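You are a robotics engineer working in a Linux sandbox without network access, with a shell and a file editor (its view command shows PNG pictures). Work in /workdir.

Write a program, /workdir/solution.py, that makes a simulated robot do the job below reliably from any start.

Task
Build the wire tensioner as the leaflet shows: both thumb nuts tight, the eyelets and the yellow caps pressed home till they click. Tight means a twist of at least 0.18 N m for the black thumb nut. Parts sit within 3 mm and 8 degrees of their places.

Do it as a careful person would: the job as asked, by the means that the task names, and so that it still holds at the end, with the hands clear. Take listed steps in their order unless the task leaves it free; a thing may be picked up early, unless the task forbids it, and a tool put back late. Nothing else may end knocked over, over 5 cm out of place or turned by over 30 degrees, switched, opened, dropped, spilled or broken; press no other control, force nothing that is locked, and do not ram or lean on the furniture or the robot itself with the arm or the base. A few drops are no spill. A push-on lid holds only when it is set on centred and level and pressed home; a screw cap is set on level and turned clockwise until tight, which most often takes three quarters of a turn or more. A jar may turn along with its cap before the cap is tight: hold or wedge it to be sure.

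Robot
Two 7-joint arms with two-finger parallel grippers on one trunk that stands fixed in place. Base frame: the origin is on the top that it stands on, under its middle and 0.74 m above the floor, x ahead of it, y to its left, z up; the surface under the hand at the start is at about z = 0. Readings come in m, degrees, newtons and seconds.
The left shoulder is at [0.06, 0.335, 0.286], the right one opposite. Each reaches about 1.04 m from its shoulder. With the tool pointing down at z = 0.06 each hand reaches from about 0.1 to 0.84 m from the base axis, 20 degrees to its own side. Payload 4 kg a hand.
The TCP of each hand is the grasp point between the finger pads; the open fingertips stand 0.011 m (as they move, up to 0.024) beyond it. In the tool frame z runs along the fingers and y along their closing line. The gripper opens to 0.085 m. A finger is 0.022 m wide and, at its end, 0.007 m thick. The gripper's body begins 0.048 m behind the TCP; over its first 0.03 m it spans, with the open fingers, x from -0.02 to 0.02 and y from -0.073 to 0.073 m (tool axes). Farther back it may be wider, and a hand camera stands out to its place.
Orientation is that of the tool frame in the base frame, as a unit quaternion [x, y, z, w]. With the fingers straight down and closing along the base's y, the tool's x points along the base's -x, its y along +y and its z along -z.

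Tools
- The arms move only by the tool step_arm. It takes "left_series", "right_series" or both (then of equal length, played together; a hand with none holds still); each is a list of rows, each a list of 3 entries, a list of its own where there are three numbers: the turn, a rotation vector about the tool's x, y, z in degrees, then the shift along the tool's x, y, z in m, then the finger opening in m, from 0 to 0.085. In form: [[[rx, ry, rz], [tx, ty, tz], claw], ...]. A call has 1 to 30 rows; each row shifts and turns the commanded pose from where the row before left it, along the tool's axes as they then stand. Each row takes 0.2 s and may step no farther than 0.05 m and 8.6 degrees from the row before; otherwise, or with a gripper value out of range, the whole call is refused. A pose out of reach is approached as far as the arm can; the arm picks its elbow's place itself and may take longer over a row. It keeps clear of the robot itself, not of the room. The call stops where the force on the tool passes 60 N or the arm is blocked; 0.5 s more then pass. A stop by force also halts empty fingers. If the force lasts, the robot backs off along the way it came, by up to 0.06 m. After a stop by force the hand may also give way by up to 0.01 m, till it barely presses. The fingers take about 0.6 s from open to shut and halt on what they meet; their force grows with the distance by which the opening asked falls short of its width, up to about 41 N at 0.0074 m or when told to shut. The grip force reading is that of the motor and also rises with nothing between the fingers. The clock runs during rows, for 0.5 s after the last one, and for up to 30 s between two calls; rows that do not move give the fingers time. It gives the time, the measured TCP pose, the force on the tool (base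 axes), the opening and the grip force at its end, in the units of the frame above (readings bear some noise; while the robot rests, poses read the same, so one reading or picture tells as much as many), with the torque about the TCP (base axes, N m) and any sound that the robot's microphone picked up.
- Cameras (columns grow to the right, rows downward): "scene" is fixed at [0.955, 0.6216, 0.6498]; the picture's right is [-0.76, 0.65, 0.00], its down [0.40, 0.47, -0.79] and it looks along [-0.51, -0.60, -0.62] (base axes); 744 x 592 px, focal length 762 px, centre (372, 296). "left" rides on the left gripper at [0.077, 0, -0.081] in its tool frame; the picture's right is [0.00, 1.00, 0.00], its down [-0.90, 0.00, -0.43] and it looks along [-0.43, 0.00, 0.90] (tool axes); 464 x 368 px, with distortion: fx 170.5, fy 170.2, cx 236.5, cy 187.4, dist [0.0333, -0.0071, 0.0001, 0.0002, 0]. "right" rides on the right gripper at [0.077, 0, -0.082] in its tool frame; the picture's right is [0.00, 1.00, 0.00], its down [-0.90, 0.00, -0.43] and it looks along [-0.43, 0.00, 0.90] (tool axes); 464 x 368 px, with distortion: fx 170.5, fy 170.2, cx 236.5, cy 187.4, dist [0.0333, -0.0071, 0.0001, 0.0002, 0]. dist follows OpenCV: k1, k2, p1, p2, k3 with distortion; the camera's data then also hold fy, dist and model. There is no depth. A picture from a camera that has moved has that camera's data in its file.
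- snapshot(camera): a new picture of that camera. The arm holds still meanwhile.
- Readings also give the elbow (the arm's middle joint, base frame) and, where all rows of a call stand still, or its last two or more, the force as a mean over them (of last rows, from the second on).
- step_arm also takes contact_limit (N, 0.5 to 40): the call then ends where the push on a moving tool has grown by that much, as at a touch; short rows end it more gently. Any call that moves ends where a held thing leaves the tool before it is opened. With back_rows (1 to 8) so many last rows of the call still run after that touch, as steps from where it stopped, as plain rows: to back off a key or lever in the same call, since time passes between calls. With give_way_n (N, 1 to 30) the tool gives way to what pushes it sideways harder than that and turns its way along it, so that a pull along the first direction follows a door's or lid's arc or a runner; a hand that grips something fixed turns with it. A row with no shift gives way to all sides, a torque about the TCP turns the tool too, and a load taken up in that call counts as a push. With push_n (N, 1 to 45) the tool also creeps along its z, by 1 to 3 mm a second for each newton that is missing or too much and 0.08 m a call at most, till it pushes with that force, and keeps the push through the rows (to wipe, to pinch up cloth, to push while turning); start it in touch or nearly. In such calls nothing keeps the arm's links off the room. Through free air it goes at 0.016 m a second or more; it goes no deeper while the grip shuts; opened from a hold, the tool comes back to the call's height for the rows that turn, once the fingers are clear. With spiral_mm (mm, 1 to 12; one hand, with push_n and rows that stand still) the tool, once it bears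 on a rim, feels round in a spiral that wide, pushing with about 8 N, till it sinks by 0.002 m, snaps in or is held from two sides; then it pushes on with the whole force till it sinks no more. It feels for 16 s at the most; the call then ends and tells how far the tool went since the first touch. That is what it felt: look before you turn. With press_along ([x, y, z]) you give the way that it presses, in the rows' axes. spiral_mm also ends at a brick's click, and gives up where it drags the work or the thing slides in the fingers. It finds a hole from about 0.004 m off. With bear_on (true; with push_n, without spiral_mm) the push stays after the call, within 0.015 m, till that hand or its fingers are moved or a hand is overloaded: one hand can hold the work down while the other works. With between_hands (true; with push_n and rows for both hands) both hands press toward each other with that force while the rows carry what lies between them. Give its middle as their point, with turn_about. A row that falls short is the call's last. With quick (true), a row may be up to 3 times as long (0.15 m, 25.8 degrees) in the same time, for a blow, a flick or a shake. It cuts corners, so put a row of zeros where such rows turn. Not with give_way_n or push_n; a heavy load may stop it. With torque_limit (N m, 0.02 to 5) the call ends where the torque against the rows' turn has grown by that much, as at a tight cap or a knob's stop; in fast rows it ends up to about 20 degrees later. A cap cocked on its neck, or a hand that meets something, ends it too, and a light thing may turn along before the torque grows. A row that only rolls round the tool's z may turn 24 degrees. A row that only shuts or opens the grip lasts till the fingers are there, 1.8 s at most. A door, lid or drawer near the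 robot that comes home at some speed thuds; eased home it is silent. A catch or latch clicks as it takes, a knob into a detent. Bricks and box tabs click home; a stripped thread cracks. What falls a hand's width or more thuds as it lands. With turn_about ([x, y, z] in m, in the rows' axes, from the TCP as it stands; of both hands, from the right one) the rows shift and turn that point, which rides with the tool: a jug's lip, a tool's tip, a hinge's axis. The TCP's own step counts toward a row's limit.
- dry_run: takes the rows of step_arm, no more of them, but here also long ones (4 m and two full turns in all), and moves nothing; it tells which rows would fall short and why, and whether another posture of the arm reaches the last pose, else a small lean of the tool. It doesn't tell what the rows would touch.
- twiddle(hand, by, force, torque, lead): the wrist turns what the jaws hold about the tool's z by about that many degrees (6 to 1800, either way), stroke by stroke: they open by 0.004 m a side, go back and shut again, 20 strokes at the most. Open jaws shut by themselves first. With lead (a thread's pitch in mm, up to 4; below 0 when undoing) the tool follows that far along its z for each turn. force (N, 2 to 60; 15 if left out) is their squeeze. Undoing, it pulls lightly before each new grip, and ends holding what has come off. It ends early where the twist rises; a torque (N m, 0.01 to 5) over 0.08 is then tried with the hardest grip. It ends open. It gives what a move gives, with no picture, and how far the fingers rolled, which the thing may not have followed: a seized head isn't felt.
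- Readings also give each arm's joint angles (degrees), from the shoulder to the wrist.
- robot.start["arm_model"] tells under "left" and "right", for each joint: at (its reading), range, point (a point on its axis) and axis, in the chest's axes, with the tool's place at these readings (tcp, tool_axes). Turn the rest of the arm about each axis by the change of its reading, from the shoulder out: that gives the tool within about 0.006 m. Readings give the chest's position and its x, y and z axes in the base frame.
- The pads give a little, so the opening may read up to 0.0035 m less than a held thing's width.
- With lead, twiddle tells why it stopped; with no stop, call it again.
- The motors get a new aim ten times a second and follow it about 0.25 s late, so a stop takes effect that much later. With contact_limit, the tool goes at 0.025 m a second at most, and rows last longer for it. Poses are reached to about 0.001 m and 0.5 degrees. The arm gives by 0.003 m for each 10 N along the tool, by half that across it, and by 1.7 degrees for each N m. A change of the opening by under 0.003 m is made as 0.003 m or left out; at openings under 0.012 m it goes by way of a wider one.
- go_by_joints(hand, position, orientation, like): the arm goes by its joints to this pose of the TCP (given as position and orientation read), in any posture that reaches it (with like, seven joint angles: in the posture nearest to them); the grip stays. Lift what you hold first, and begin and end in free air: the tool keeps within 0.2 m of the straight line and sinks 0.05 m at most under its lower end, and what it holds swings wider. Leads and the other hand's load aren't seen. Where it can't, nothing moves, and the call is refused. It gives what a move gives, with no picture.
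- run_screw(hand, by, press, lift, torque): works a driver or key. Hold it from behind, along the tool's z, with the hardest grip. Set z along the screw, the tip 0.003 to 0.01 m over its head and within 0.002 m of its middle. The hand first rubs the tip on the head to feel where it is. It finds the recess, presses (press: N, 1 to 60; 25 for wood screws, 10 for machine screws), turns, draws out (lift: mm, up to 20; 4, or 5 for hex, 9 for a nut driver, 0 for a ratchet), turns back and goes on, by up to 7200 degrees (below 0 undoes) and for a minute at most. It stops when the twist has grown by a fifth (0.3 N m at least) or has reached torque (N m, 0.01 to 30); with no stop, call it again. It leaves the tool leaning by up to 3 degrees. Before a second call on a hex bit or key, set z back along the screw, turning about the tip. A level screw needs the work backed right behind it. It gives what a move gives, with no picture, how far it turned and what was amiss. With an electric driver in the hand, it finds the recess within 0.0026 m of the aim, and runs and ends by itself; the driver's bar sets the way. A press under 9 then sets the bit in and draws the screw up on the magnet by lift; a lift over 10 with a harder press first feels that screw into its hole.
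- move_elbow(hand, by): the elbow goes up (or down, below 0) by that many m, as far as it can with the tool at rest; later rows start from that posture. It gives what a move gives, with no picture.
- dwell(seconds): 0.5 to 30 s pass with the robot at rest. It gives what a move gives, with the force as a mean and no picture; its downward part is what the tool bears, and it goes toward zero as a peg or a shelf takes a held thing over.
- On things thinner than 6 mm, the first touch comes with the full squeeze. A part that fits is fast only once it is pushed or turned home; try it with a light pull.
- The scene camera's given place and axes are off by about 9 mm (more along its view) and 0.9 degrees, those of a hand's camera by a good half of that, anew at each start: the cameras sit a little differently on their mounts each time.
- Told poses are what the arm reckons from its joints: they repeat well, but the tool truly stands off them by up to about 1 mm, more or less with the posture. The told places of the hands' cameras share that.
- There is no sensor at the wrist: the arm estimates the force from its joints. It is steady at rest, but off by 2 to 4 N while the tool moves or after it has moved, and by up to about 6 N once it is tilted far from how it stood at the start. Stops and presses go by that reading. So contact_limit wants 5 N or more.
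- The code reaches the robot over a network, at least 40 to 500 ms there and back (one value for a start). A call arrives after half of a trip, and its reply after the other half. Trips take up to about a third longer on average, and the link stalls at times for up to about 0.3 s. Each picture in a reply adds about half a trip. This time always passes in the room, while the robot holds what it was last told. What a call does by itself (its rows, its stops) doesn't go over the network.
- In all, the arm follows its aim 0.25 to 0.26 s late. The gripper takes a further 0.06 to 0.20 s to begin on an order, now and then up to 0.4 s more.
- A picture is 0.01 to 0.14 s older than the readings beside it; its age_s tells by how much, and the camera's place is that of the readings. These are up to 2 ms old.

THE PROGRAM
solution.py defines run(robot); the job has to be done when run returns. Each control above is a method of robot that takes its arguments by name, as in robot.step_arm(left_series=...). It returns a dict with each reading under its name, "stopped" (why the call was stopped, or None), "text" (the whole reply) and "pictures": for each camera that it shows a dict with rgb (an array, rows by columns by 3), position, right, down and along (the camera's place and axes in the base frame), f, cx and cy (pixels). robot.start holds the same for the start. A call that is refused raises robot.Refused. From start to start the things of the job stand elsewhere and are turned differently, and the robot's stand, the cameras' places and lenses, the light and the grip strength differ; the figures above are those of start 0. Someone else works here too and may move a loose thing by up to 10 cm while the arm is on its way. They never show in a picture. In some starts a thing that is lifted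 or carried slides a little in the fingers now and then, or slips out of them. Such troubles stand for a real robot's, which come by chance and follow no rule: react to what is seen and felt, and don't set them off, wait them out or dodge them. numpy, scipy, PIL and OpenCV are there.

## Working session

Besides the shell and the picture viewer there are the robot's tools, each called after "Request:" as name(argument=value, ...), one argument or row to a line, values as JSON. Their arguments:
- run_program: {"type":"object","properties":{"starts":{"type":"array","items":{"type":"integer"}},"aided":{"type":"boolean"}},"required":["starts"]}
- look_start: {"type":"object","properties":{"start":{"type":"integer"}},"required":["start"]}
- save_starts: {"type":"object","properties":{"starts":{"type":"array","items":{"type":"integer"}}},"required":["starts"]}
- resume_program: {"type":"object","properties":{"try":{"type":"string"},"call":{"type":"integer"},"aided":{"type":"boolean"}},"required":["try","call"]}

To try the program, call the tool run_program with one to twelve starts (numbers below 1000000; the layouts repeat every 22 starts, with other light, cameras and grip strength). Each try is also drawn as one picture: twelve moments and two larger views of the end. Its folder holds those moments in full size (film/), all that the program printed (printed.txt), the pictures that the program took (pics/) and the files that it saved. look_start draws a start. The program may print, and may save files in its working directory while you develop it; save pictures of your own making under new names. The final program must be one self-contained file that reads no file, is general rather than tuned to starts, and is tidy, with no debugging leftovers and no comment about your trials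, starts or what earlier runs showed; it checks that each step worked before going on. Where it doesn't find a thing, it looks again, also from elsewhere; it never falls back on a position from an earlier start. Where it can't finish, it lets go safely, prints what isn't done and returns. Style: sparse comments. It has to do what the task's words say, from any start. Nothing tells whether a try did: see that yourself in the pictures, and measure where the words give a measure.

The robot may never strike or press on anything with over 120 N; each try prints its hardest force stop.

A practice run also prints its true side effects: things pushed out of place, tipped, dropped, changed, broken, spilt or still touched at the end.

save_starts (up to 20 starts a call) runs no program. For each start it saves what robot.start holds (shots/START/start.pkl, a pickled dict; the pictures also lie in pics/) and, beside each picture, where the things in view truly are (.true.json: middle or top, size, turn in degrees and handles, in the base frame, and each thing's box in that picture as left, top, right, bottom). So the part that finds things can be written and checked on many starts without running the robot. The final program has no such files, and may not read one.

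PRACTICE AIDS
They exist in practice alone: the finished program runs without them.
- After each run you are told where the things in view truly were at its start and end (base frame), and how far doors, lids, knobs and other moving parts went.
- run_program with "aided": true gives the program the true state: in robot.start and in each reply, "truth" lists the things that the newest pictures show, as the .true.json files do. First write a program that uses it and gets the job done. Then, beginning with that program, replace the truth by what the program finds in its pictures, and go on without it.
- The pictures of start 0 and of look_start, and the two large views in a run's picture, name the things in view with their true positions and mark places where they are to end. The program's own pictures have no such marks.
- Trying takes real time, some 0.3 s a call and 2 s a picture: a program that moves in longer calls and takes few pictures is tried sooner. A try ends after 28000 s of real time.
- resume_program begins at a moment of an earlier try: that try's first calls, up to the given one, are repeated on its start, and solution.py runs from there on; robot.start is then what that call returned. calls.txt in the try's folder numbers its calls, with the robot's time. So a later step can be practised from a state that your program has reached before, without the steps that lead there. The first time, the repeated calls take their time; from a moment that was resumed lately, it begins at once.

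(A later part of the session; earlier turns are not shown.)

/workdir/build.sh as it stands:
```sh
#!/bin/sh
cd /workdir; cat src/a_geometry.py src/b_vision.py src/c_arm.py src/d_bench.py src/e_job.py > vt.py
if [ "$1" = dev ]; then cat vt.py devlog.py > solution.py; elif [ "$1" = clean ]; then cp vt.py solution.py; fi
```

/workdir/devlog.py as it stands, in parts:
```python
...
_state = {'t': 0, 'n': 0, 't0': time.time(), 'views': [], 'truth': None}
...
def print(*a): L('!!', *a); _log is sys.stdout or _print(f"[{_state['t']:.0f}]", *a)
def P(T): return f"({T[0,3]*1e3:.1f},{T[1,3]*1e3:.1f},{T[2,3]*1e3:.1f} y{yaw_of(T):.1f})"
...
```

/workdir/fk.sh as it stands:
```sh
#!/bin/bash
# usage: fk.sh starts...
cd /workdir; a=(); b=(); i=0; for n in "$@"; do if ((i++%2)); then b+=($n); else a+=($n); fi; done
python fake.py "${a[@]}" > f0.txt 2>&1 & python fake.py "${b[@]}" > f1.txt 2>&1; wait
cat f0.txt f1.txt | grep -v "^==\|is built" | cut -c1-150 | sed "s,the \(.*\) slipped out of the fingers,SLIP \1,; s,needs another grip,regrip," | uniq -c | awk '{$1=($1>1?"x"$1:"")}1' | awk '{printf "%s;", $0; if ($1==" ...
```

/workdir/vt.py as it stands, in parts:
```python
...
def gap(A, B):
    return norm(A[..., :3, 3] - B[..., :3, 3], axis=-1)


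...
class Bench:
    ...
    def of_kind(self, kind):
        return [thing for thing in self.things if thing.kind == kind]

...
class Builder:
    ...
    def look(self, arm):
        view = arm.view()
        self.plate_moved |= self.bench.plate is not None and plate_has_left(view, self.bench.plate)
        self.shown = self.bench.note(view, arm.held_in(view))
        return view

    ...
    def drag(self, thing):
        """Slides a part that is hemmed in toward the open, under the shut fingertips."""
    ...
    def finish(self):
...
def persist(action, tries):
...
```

```bash
cd /workdir && cat > x6.py <<'EOF'

# ---- experiment: drag one part of each kind
def run(robot):
    b = Builder(robot)
    persist(b.get_bearings, 3)
    for name in ('eyelet', 'cap', 'disc', 'pad', 'wheel', 'nut', 'lever', 'pulley'):
        parts = b.bench.of_kind(name)
        if not parts: continue
        t = parts[0]
        def near(p): return [(x['name'][-14:], x['centre'], x['tilt']) for x in _state['truth'] or () if norm(p - x['centre']) < .05]
        try:
            b.drag(t)
            new = b.bench.things[-1]
            arm = min(b.arms, key=lambda a: gap(a.pose, new.pose))
            b.look(arm)
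            print('dragged', name, P(t.pose), '->', P(new.pose), near(new.middle))
        except Retry as e:
            print('failed', name, e)
    b.finish()
EOF
cat vt.py devlog.py x6.py > solution.py; sed -n 1,60p fake.py | head -80; grep -n "solution\|vt" fake.py
```

```text
"""A rough local stand-in for the robot, to shake out the logic."""
import pickle,sys,time,json,importlib
import numpy as np, cv2
from numpy.linalg import inv,norm
from scipy.spatial.transform import Rotation
import vt
from vt import frame,carry,raised,nudge,block,cylinder,MM,KINDS,STEPS,Chain,View,distance_to,gap,turn
from tr import truth
COL={'eyelet':(215,35,35),'disc':(165,168,170),'pad':(245,245,240),'wheel':(190,190,190),'nut':(48,48,50),'lever':(240,130,40),'pulley':(245,160,190),'cap':(245,210,40)}
import os
DROP=float(os.environ.get('DROP',0))
class Obj:
    drops=0
    def __init__(s,kind,pose): s.kind,s.pose,s.step,s.home,s.turned=kind,pose,None,False,0
    def parts(s):
        K=KINDS[s.kind]; out=[(p,COL[s.kind]) for p in K.prisms]
        if s.kind=='eyelet': out+=[(cylinder(-10,0,7,0,13),(240,240,240))]; out[1]=(out[1][0],(170,170,170))
        if s.kind=='lever': out+=[(cylinder(-41.5,0,3.5,-.05,10.05),(60,35,15)),(cylinder(-11.5,0,3.2,-.05,8.05),(60,35,15))]; out[3]=(out[3][0],(150,150,150))
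        if K.is_round: out+=[(cylinder(0,0,3.3,-.05,K.height*1e3+(.05 if s.kind!='cap' else -5)),(60,60,60) if s.kind!='nut' else (15,15,15))]
        return out
def cast(o,d,p):
    x,y,a,b,r,z0,z1=p; o=o-(x,y,0)
    with np.errstate(all='ignore'):
        t0,t1=(z0-o[2])/d[...,2],(z1-o[2])/d[...,2]; lo,hi=np.minimum(t0,t1),np.maximum(t0,t1); top=lo.copy()
        if r:
            A=d[...,0]**2+d[...,1]**2; B=o[0]*d[...,0]+o[1]*d[...,1]; D=np.sqrt(B*B-A*(o[0]**2+o[1]**2-r*r))
            lo=np.maximum(lo,(-B-D)/A); hi=np.minimum(hi,(-B+D)/A)
        else:
            for k,h in((0,a),(1,b)):
                t0,t1=(-h-o[k])/d[...,k],(h-o[k])/d[...,k]; lo=np.maximum(lo,np.minimum(t0,t1)); hi=np.minimum(hi,np.maximum(t0,t1))
        return np.where((lo<hi)&(lo>0),lo,np.inf),lo==top
class Fake:
    class Refused(Exception): pass
    def __init__(s,n,trouble=0,seed=0):
        s.rng=np.random.default_rng(n+1000*seed); s.trouble=trouble; s.start=st=pickle.load(open(f'shots/{n}/start.pkl','rb')); s.t=0; s.calls=0; s.pics=0; s.bad=[]; s.text=[]
        T=truth(n); s.objs=[]; s.off={p:s.rng.normal(0,.0007,2) for p in STEPS}
        s.leaflet=vt.find_leaflet([View(p) for p in st['pictures'].values()])
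        for t in T:
            k=t['name'].split()[-1].replace('arm','lever'); P=frame(*t['centre'][:2],.0055*(k=='eyelet' and t['centre'][2]>.01),t['yaw'])
            if k=='plate': s.plate=P
            elif k!='leaflet': s.objs.append(Obj(k,P))
        for k in KINDS:
            while sum(o.kind==k for o in s.objs)<sum(p.kind==k for p in STEPS): s.objs.append(Obj(k,s.freeplace(s.plate[:3,3],.3)))
        s.ch={h:Chain(st['arm_model'][h],frame(*st['chest position'])) for h in('left','right')}
        s.q={h:np.radians(st[h+'_joint angles']) for h in s.ch}; s.cmd={h:s.tool(h) for h in s.ch}; s.open={h:.085 for h in s.ch}; s.held={h:None for h in s.ch}; s.f={h:0. for h in s.ch}
        s.cam={h:inv(s.tool(h))@View(st['pictures'][h]).told for h in s.ch}; s.err={h:np.r_[s.rng.normal(0,.002,3),s.rng.normal(0,.004,3)] for h in s.ch}; s.rays={}
    def freeplace(s,c,r,skip=None):
        b=vt.Bench(); b.leaflet=s.leaflet
        while True:
            p=c*(1,1,0)+np.r_[s.rng.uniform(-r,r,2),0]
            if distance_to([(o.pose,KINDS[o.kind].prisms,0) for o in s.objs if o is not skip]+[(s.plate,vt.PLATE,0)]+b.fixtures(),p)>.055 and p[0]>.05: return frame(*p,s.rng.uniform(0,360))
            r*=1.01
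    def clear(s,o,P):
        c=carry(P,vt.corners(KINDS[o.kind].prisms)); on=distance_to([(s.plate,vt.PLATE[:1],0)],c*(1,1,0)+(0,0,.006))<0
        return (c[:,2]-.012*on).min()
    def settle(s,o):
        K=KINDS[o.kind]; up=o.pose[2,:3]; mid=frame(z=K.height/2)
        ups=[np.array([0,0,1.]),np.array([0,0,-1.])]+([up*(1,1,0)/(norm(up[:2])+1e-9)] if K.is_round else [np.array([0,1.,0]),np.array([0,-1.,0])])
        u=max(ups,key=lambda u:u@up-.2*(u[2]==0)-2*(o.kind=='lever' and u[2]<0)); R=frame(); R[:3,:3]=Rotation.align_vectors([up],[u])[0].as_matrix()
        P=o.pose@mid@R@frame(roll=180*(K.reversible and u[2]<0))@inv(mid); u=abs(u) if K.reversible else u; o.pose=raised(P,-s.clear(o,P)); u[2]<1 and print('   * lies',round(np.degrees(np.arccos(o.pose[2,2].clip(-1,1)))))
6:import vt
7:from vt import frame,carry,raised,nudge,block,cylinder,MM,KINDS,STEPS,Chain,View,distance_to,gap,turn
37:        s.leaflet=vt.find_leaflet([View(p) for p in st['pictures'].values()])
48:        b=vt.Bench(); b.leaflet=s.leaflet
51:            if distance_to([(o.pose,KINDS[o.kind].prisms,0) for o in s.objs if o is not skip]+[(s.plate,vt.PLATE,0)]+b.fixtures(),p)>.055 and p[0]>.05: return frame(*p,s.rng.uniform(0,360))
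54:        c=carry(P,vt.corners(KINDS[o.kind].prisms)); on=distance_to([(s.plate,vt.PLATE[:1],0)],c*(1,1,0)+(0,0,.006))<0
73:        out=[(s.plate,p,(25,60,150) if i==0 else (150,150,150)) for i,p in enumerate(vt.PLATE)]+[(s.plate,p+(0,0,0,0,0,-1e-4,5e-5),(235,235,235)) for p in vt.LABELS]
75:        b=vt.Bench(); b.leaflet=L
76:        out+=[(P,p,(170,170,170)) for P,ps,_ in vt.ROBOT+b.fixtures()[-1:] for p in ps]
79:            T=s.tool(h); w=s.open[h]*500; e=vt.tip_length(s.open[h])*1e3
94:            pts=carry(P,np.c_[tuple(vt.grid(np.linspace(x-a-r,x+a+r,n),np.linspace(y-b-r,y+b+r,n),np.linspace(z0,z1,n)))]); px=v.project(pts); ok=px[:,0]>-9e3
105:    def seat(s,st): return s.plate@(vt.LEVER_SEAT@st.seat if st.on_lever else st.seat)
118:        for T in vt.line(a,b,.02):
131:        b=vt.Bench(); b.leaflet=s.leaflet; o='left' if h=='right' else 'right'; c,r=s.ch[h].spheres(s.q[h][None],vt.hand_spheres(s.open[h])); T=s.tool(h)
132:        groups={'fix':b.fixtures(),'arm':s.ch[o].solids(s.q[o]),'plate':[(s.plate,vt.PLATE,0)],'thing':[(x.pose,KINDS[x.kind].prisms,0) for x in s.objs if not(s.held[h] and s.held[h][0] is x) and gap(x.pose,T)<.2 and not (x.step and s.open[h]<.002)]}
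148:            e=vt.tip_length(.02); x,z,y=np.meshgrid(np.linspace(-.011,.011,9),np.linspace(e-.03,e,21),np.linspace(-s.open[h]/2,s.open[h]/2,171),indexing='ij'); pts=np.stack([x,y,z],-1)
206:    if os.environ.get('LOG'): exec(open('devlog.py').read().replace("open('log.txt','w',buffering=1)","sys.stdout"),vt.__dict__)
209:        vt.run(F)
```

Request:
run_program(
  starts=[0,16,17],
  aided=true,
)

```text
start 0: the program ran to its end; ended at 189 s after 108 calls; force stops 0; side effects: none; picture: runs/038_start0/film.png
truly, at the start (base frame, m): tensioner plate middle [0.466, 0.102, 0.029], turned -9.0 degrees; steel pressure disc middle [0.683, 0.038, 0.004], turned 153.0 degrees; white wiper pad middle [0.495, -0.097, 0.005], turned -147.0 degrees; white wiper pad middle [0.772, 0.128, 0.005], turned 168.0 degrees; steel pressure disc middle [0.594, -0.065, 0.004], turned 114.0 degrees; tension wheel middle [0.798, -0.007, 0.008], turned -75.0 degrees; orange dancer arm middle [0.193, 0.242, 0.016], turned 140.0 degrees; pink guide pulley middle [0.247, 0.002, 0.006], turned -42.0 degrees; pink guide pulley middle [0.192, 0.124, 0.006], turned 137.0 degrees; black thumb nut middle [0.614, 0.283, 0.008], turned -116.0 degrees; black thumb nut middle [0.526, -0.035, 0.008], turned -145.0 degrees; yellow retaining cap middle [0.145, 0.169, 0.007], turned -5.0 degrees; yellow retaining cap middle [0.25, 0.113, 0.007], turned 28.0 degrees; yellow retaining cap middle [0.279, -0.148, 0.007], turned -19.0 degrees; red wire eyelet middle [0.074, -0.056, 0.007], turned 48.0 degrees; red wire eyelet middle [0.155, -0.018, 0.007], turned 91.0 degrees
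truly, at the end (base frame, m): tensioner plate middle [0.466, 0.102, 0.029], turned -9.0 degrees; steel pressure disc middle [0.697, 0.059, 0.004], turned 153.0 degrees; white wiper pad middle [0.515, -0.103, 0.005], turned -147.0 degrees; white wiper pad middle [0.772, 0.128, 0.005], turned 168.0 degrees; steel pressure disc middle [0.594, -0.065, 0.004], turned 114.0 degrees; tension wheel middle [0.82, -0.021, 0.008], turned -75.0 degrees; orange dancer arm middle [0.21, 0.252, 0.016], turned 140.0 degrees; pink guide pulley middle [0.247, 0.002, 0.006], turned -42.0 degrees; pink guide pulley middle [0.171, 0.112, 0.006], turned 137.0 degrees; black thumb nut middle [0.634, 0.294, 0.008], turned -116.0 degrees; black thumb nut middle [0.526, -0.035, 0.008], turned -145.0 degrees; yellow retaining cap middle [0.126, 0.18, 0.007], turned -5.0 degrees; yellow retaining cap middle [0.25, 0.113, 0.007], turned 28.0 degrees; yellow retaining cap middle [0.279, -0.148, 0.007], turned -19.0 degrees; red wire eyelet middle [0.086, -0.076, 0.007], turned 48.0 degrees; red wire eyelet middle [0.155, -0.018, 0.007], turned 91.0 degrees
[69] dragged eyelet (73.7,-55.8,0.0 y51.6) -> (85.8,-77.2,0.0 y48.8) [('ed wire eyelet', [0.086, -0.076, 0.007], 90)]
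[87] dragged cap (148.2,170.2,0.0 y-0.0) -> (126.4,181.5,0.0 y-0.0) [(' retaining cap', [0.126, 0.18, 0.007], 0)]
[106] dragged disc (682.4,38.0,0.0 y-0.0) -> (698.0,59.4,0.0 y-0.0) [(' pressure disc', [0.697, 0.059, 0.004], 0)]
[118] dragged pad (492.1,-95.0,0.0 y0.0) -> (515.2,-102.7,0.0 y0.0) [('hite wiper pad', [0.515, -0.103, 0.005], 0)]
[138] dragged wheel (797.4,-7.8,0.0 y0.0) -> (819.0,-20.3,0.0 y0.0) [('tension wheel', [0.82, -0.021, 0.008], 0)]
[156] dragged nut (614.3,282.7,0.0 y0.0) -> (634.8,295.3,0.0 y0.0) [('lack thumb nut', [0.634, 0.294, 0.008], 0)]
[174] dragged lever (193.1,241.4,0.0 y139.9) -> (210.2,251.3,0.0 y140.2) [('nge dancer arm', [0.21, 0.252, 0.016], 0)]
[184] dragged pulley (192.0,124.6,0.0 y-0.0) -> (172.2,112.6,0.0 y0.0) [('k guide pulley', [0.171, 0.112, 0.006], 0)]

start 16: the program ran to its end; ended at 153 s after 93 calls; force stops 0; side effects: none; picture: runs/038_start16/film.png
truly, at the start (base frame, m): tensioner plate middle [0.452, 0.172, 0.029], turned -11.0 degrees; steel pressure disc middle [0.762, 0.156, 0.004], turned 45.0 degrees; white wiper pad middle [0.836, 0.184, 0.005], turned 11.0 degrees; white wiper pad middle [0.538, -0.032, 0.005], turned 71.0 degrees; steel pressure disc middle [0.437, -0.023, 0.004], turned 142.0 degrees; tension wheel middle [0.721, 0.012, 0.008], turned 88.0 degrees; orange dancer arm middle [0.075, 0.106, 0.016], turned -122.0 degrees; pink guide pulley middle [0.287, -0.034, 0.006], turned -131.0 degrees; pink guide pulley middle [0.149, 0.117, 0.006], turned 20.0 degrees; black thumb nut middle [0.515, -0.086, 0.008], turned 175.0 degrees; black thumb nut middle [0.743, -0.077, 0.008], turned -47.0 degrees; yellow retaining cap middle [0.397, -0.15, 0.007], turned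 38.0 degrees; yellow retaining cap middle [0.273, 0.038, 0.007], turned 4.0 degrees; yellow retaining cap middle [0.205, -0.051, 0.007], turned 171.0 degrees; red wire eyelet middle [0.605, -0.11, 0.007], turned 47.0 degrees; red wire eyelet middle [0.607, 0.008, 0.007], turned 71.0 degrees
truly, at the end (base frame, m): tensioner plate middle [0.452, 0.172, 0.029], turned -11.0 degrees; steel pressure disc middle [0.739, 0.149, 0.004], turned 45.0 degrees; white wiper pad middle [0.836, 0.184, 0.005], turned 11.0 degrees; white wiper pad middle [0.537, -0.01, 0.005], turned 71.0 degrees; steel pressure disc middle [0.437, -0.023, 0.004], turned 142.0 degrees; tension wheel middle [0.738, 0.032, 0.008], turned 88.0 degrees; orange dancer arm middle [0.061, 0.123, 0.016], turned -122.0 degrees; pink guide pulley middle [0.287, -0.034, 0.006], turned -131.0 degrees; pink guide pulley middle [0.172, 0.123, 0.006], turned 20.0 degrees; black thumb nut middle [0.504, -0.105, 0.008], turned 175.0 degrees; black thumb nut middle [0.743, -0.077, 0.008], turned -47.0 degrees; yellow retaining cap middle [0.397, -0.15, 0.007], turned 38.0 degrees; yellow retaining cap middle [0.252, 0.05, 0.007], turned 4.0 degrees; yellow retaining cap middle [0.205, -0.051, 0.007], turned 171.0 degrees; red wire eyelet middle [0.605, -0.11, 0.007], turned 47.0 degrees; red wire eyelet middle [0.624, -0.009, 0.007], turned 72.0 degrees
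[58] dragged eyelet (607.1,5.6,0.0 y71.9) -> (623.4,-8.3,0.0 y71.9) [('ed wire eyelet', [0.624, -0.009, 0.007], 90)]
[69] dragged cap (272.9,39.3,0.0 y-0.0) -> (252.4,51.4,0.0 y-0.0) [(' retaining cap', [0.252, 0.05, 0.007], 0)]
[87] dragged disc (760.7,153.3,0.0 y-0.0) -> (738.4,149.0,0.0 y0.0) [(' pressure disc', [0.739, 0.149, 0.004], 0)]
[97] dragged pad (533.0,-33.1,0.0 y0.0) -> (536.0,-9.8,0.0 y-0.0) [('hite wiper pad', [0.537, -0.01, 0.005], 0)]
[108] dragged wheel (719.5,12.7,0.0 y0.0) -> (737.1,30.3,0.0 y0.0) [('tension wheel', [0.738, 0.032, 0.008], 0)]
[119] dragged nut (513.9,-86.1,0.0 y0.0) -> (503.4,-106.0,0.0 y0.0) [('lack thumb nut', [0.504, -0.105, 0.008], 0)]
[138] dragged lever (75.1,107.5,0.0 y-123.2) -> (60.5,122.4,0.0 y-122.6) [('nge dancer arm', [0.061, 0.123, 0.016], 0)]
[148] dragged pulley (148.4,117.1,0.0 y-0.0) -> (171.5,123.4,0.0 y0.0) [('k guide pulley', [0.172, 0.123, 0.006], 0)]

start 17: the program ran to its end; ended at 195 s after 97 calls; force stops 0; side effects: none; picture: runs/038_start17/film.png
truly, at the start (base frame, m): tensioner plate middle [0.536, -0.167, 0.029], turned -143.0 degrees; steel pressure disc middle [0.546, 0.023, 0.004], turned 108.0 degrees; white wiper pad middle [0.404, 0.071, 0.005], turned 28.0 degrees; white wiper pad middle [0.295, -0.236, 0.005], turned -167.0 degrees; steel pressure disc middle [0.343, 0.112, 0.004], turned 96.0 degrees; tension wheel middle [0.283, -0.11, 0.008], turned 4.0 degrees; orange dancer arm middle [0.758, -0.226, 0.016], turned 60.0 degrees; pink guide pulley middle [0.522, 0.151, 0.006], turned 154.0 degrees; pink guide pulley middle [0.837, -0.169, 0.006], turned 171.0 degrees; black thumb nut middle [0.45, 0.166, 0.008], turned 101.0 degrees; black thumb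 nut middle [0.341, 0.056, 0.008], turned 68.0 degrees; yellow retaining cap middle [0.764, 0.203, 0.007], turned -177.0 degrees; yellow retaining cap middle [0.456, 0.063, 0.007], turned 73.0 degrees; yellow retaining cap middle [0.753, -0.123, 0.007], turned 79.0 degrees; red wire eyelet middle [0.622, 0.032, 0.007], turned -14.0 degrees; red wire eyelet middle [0.931, 0.083, 0.007], turned -90.0 degrees
truly, at the end (base frame, m): tensioner plate middle [0.536, -0.167, 0.029], turned -143.0 degrees; steel pressure disc middle [0.524, 0.012, 0.004], turned 108.0 degrees; white wiper pad middle [0.404, 0.048, 0.005], turned 28.0 degrees; white wiper pad middle [0.295, -0.236, 0.005], turned -167.0 degrees; steel pressure disc middle [0.343, 0.112, 0.004], turned 96.0 degrees; tension wheel middle [0.271, -0.089, 0.008], turned 4.0 degrees; orange dancer arm middle [0.743, -0.243, 0.016], turned 60.0 degrees; pink guide pulley middle [0.522, 0.151, 0.006], turned 154.0 degrees; pink guide pulley middle [0.857, -0.158, 0.006], turned 171.0 degrees; black thumb nut middle [0.438, 0.146, 0.008], turned 101.0 degrees; black thumb nut middle [0.341, 0.056, 0.008], turned 68.0 degrees; yellow retaining cap middle [0.785, 0.191, 0.007], turned -178.0 degrees; yellow retaining cap middle [0.456, 0.063, 0.007], turned 73.0 degrees; yellow retaining cap middle [0.753, -0.123, 0.007], turned 79.0 degrees; red wire eyelet middle [0.622, 0.032, 0.007], turned -14.0 degrees; red wire eyelet middle [0.931, 0.083, 0.007], turned -90.0 degrees
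[59] failed eyelet the eyelet is out of reach
[83] dragged cap (758.8,201.8,0.0 y-0.0) -> (786.4,192.3,0.0 y-0.0) [(' retaining cap', [0.785, 0.191, 0.007], 0)]
[106] dragged disc (546.5,23.0,0.0 y-0.0) -> (525.2,12.4,0.0 y0.0) [(' pressure disc', [0.524, 0.012, 0.004], 0)]
[117] dragged pad (403.0,72.2,0.0 y0.0) -> (404.0,47.8,0.0 y0.0) [('hite wiper pad', [0.404, 0.048, 0.005], 0)]
[139] dragged wheel (284.5,-109.0,0.0 y0.0) -> (272.0,-87.3,0.0 y0.0) [('tension wheel', [0.271, -0.089, 0.008], 0)]
[160] dragged nut (451.0,165.3,0.0 y-0.0) -> (439.0,145.9,0.0 y-0.0) [('lack thumb nut', [0.438, 0.146, 0.008], 0)]
[173] dragged lever (758.6,-226.5,0.0 y60.1) -> (744.0,-242.7,0.0 y60.4) [('nge dancer arm', [0.743, -0.243, 0.016], 0)]
[187] dragged pulley (837.5,-170.2,0.0 y-0.0) -> (858.3,-158.1,0.0 y0.0) [('k guide pulley', [0.857, -0.158, 0.006], 0)]
```

```bash
cd /workdir && ./build.sh dev && (nohup sh -c './fk.sh 12 13 14 15 16 17 18 19 20 21 > fa.txt; TROUBLE=1 ./fk.sh 0 1 2 3 4 5 6 7 8 9 10 11 12 13 14 15 16 17 18 19 20 21 > fb.txt; TROUBLE=.001 DROP=.05 ./fk.sh 0 1 2 3 4 5 6 7 8 9 10 11 12 13 14 15 16 17 18 19 20 21 > fc.txt' > /dev/null 2>&1 &)
```

```text
(no output)
```

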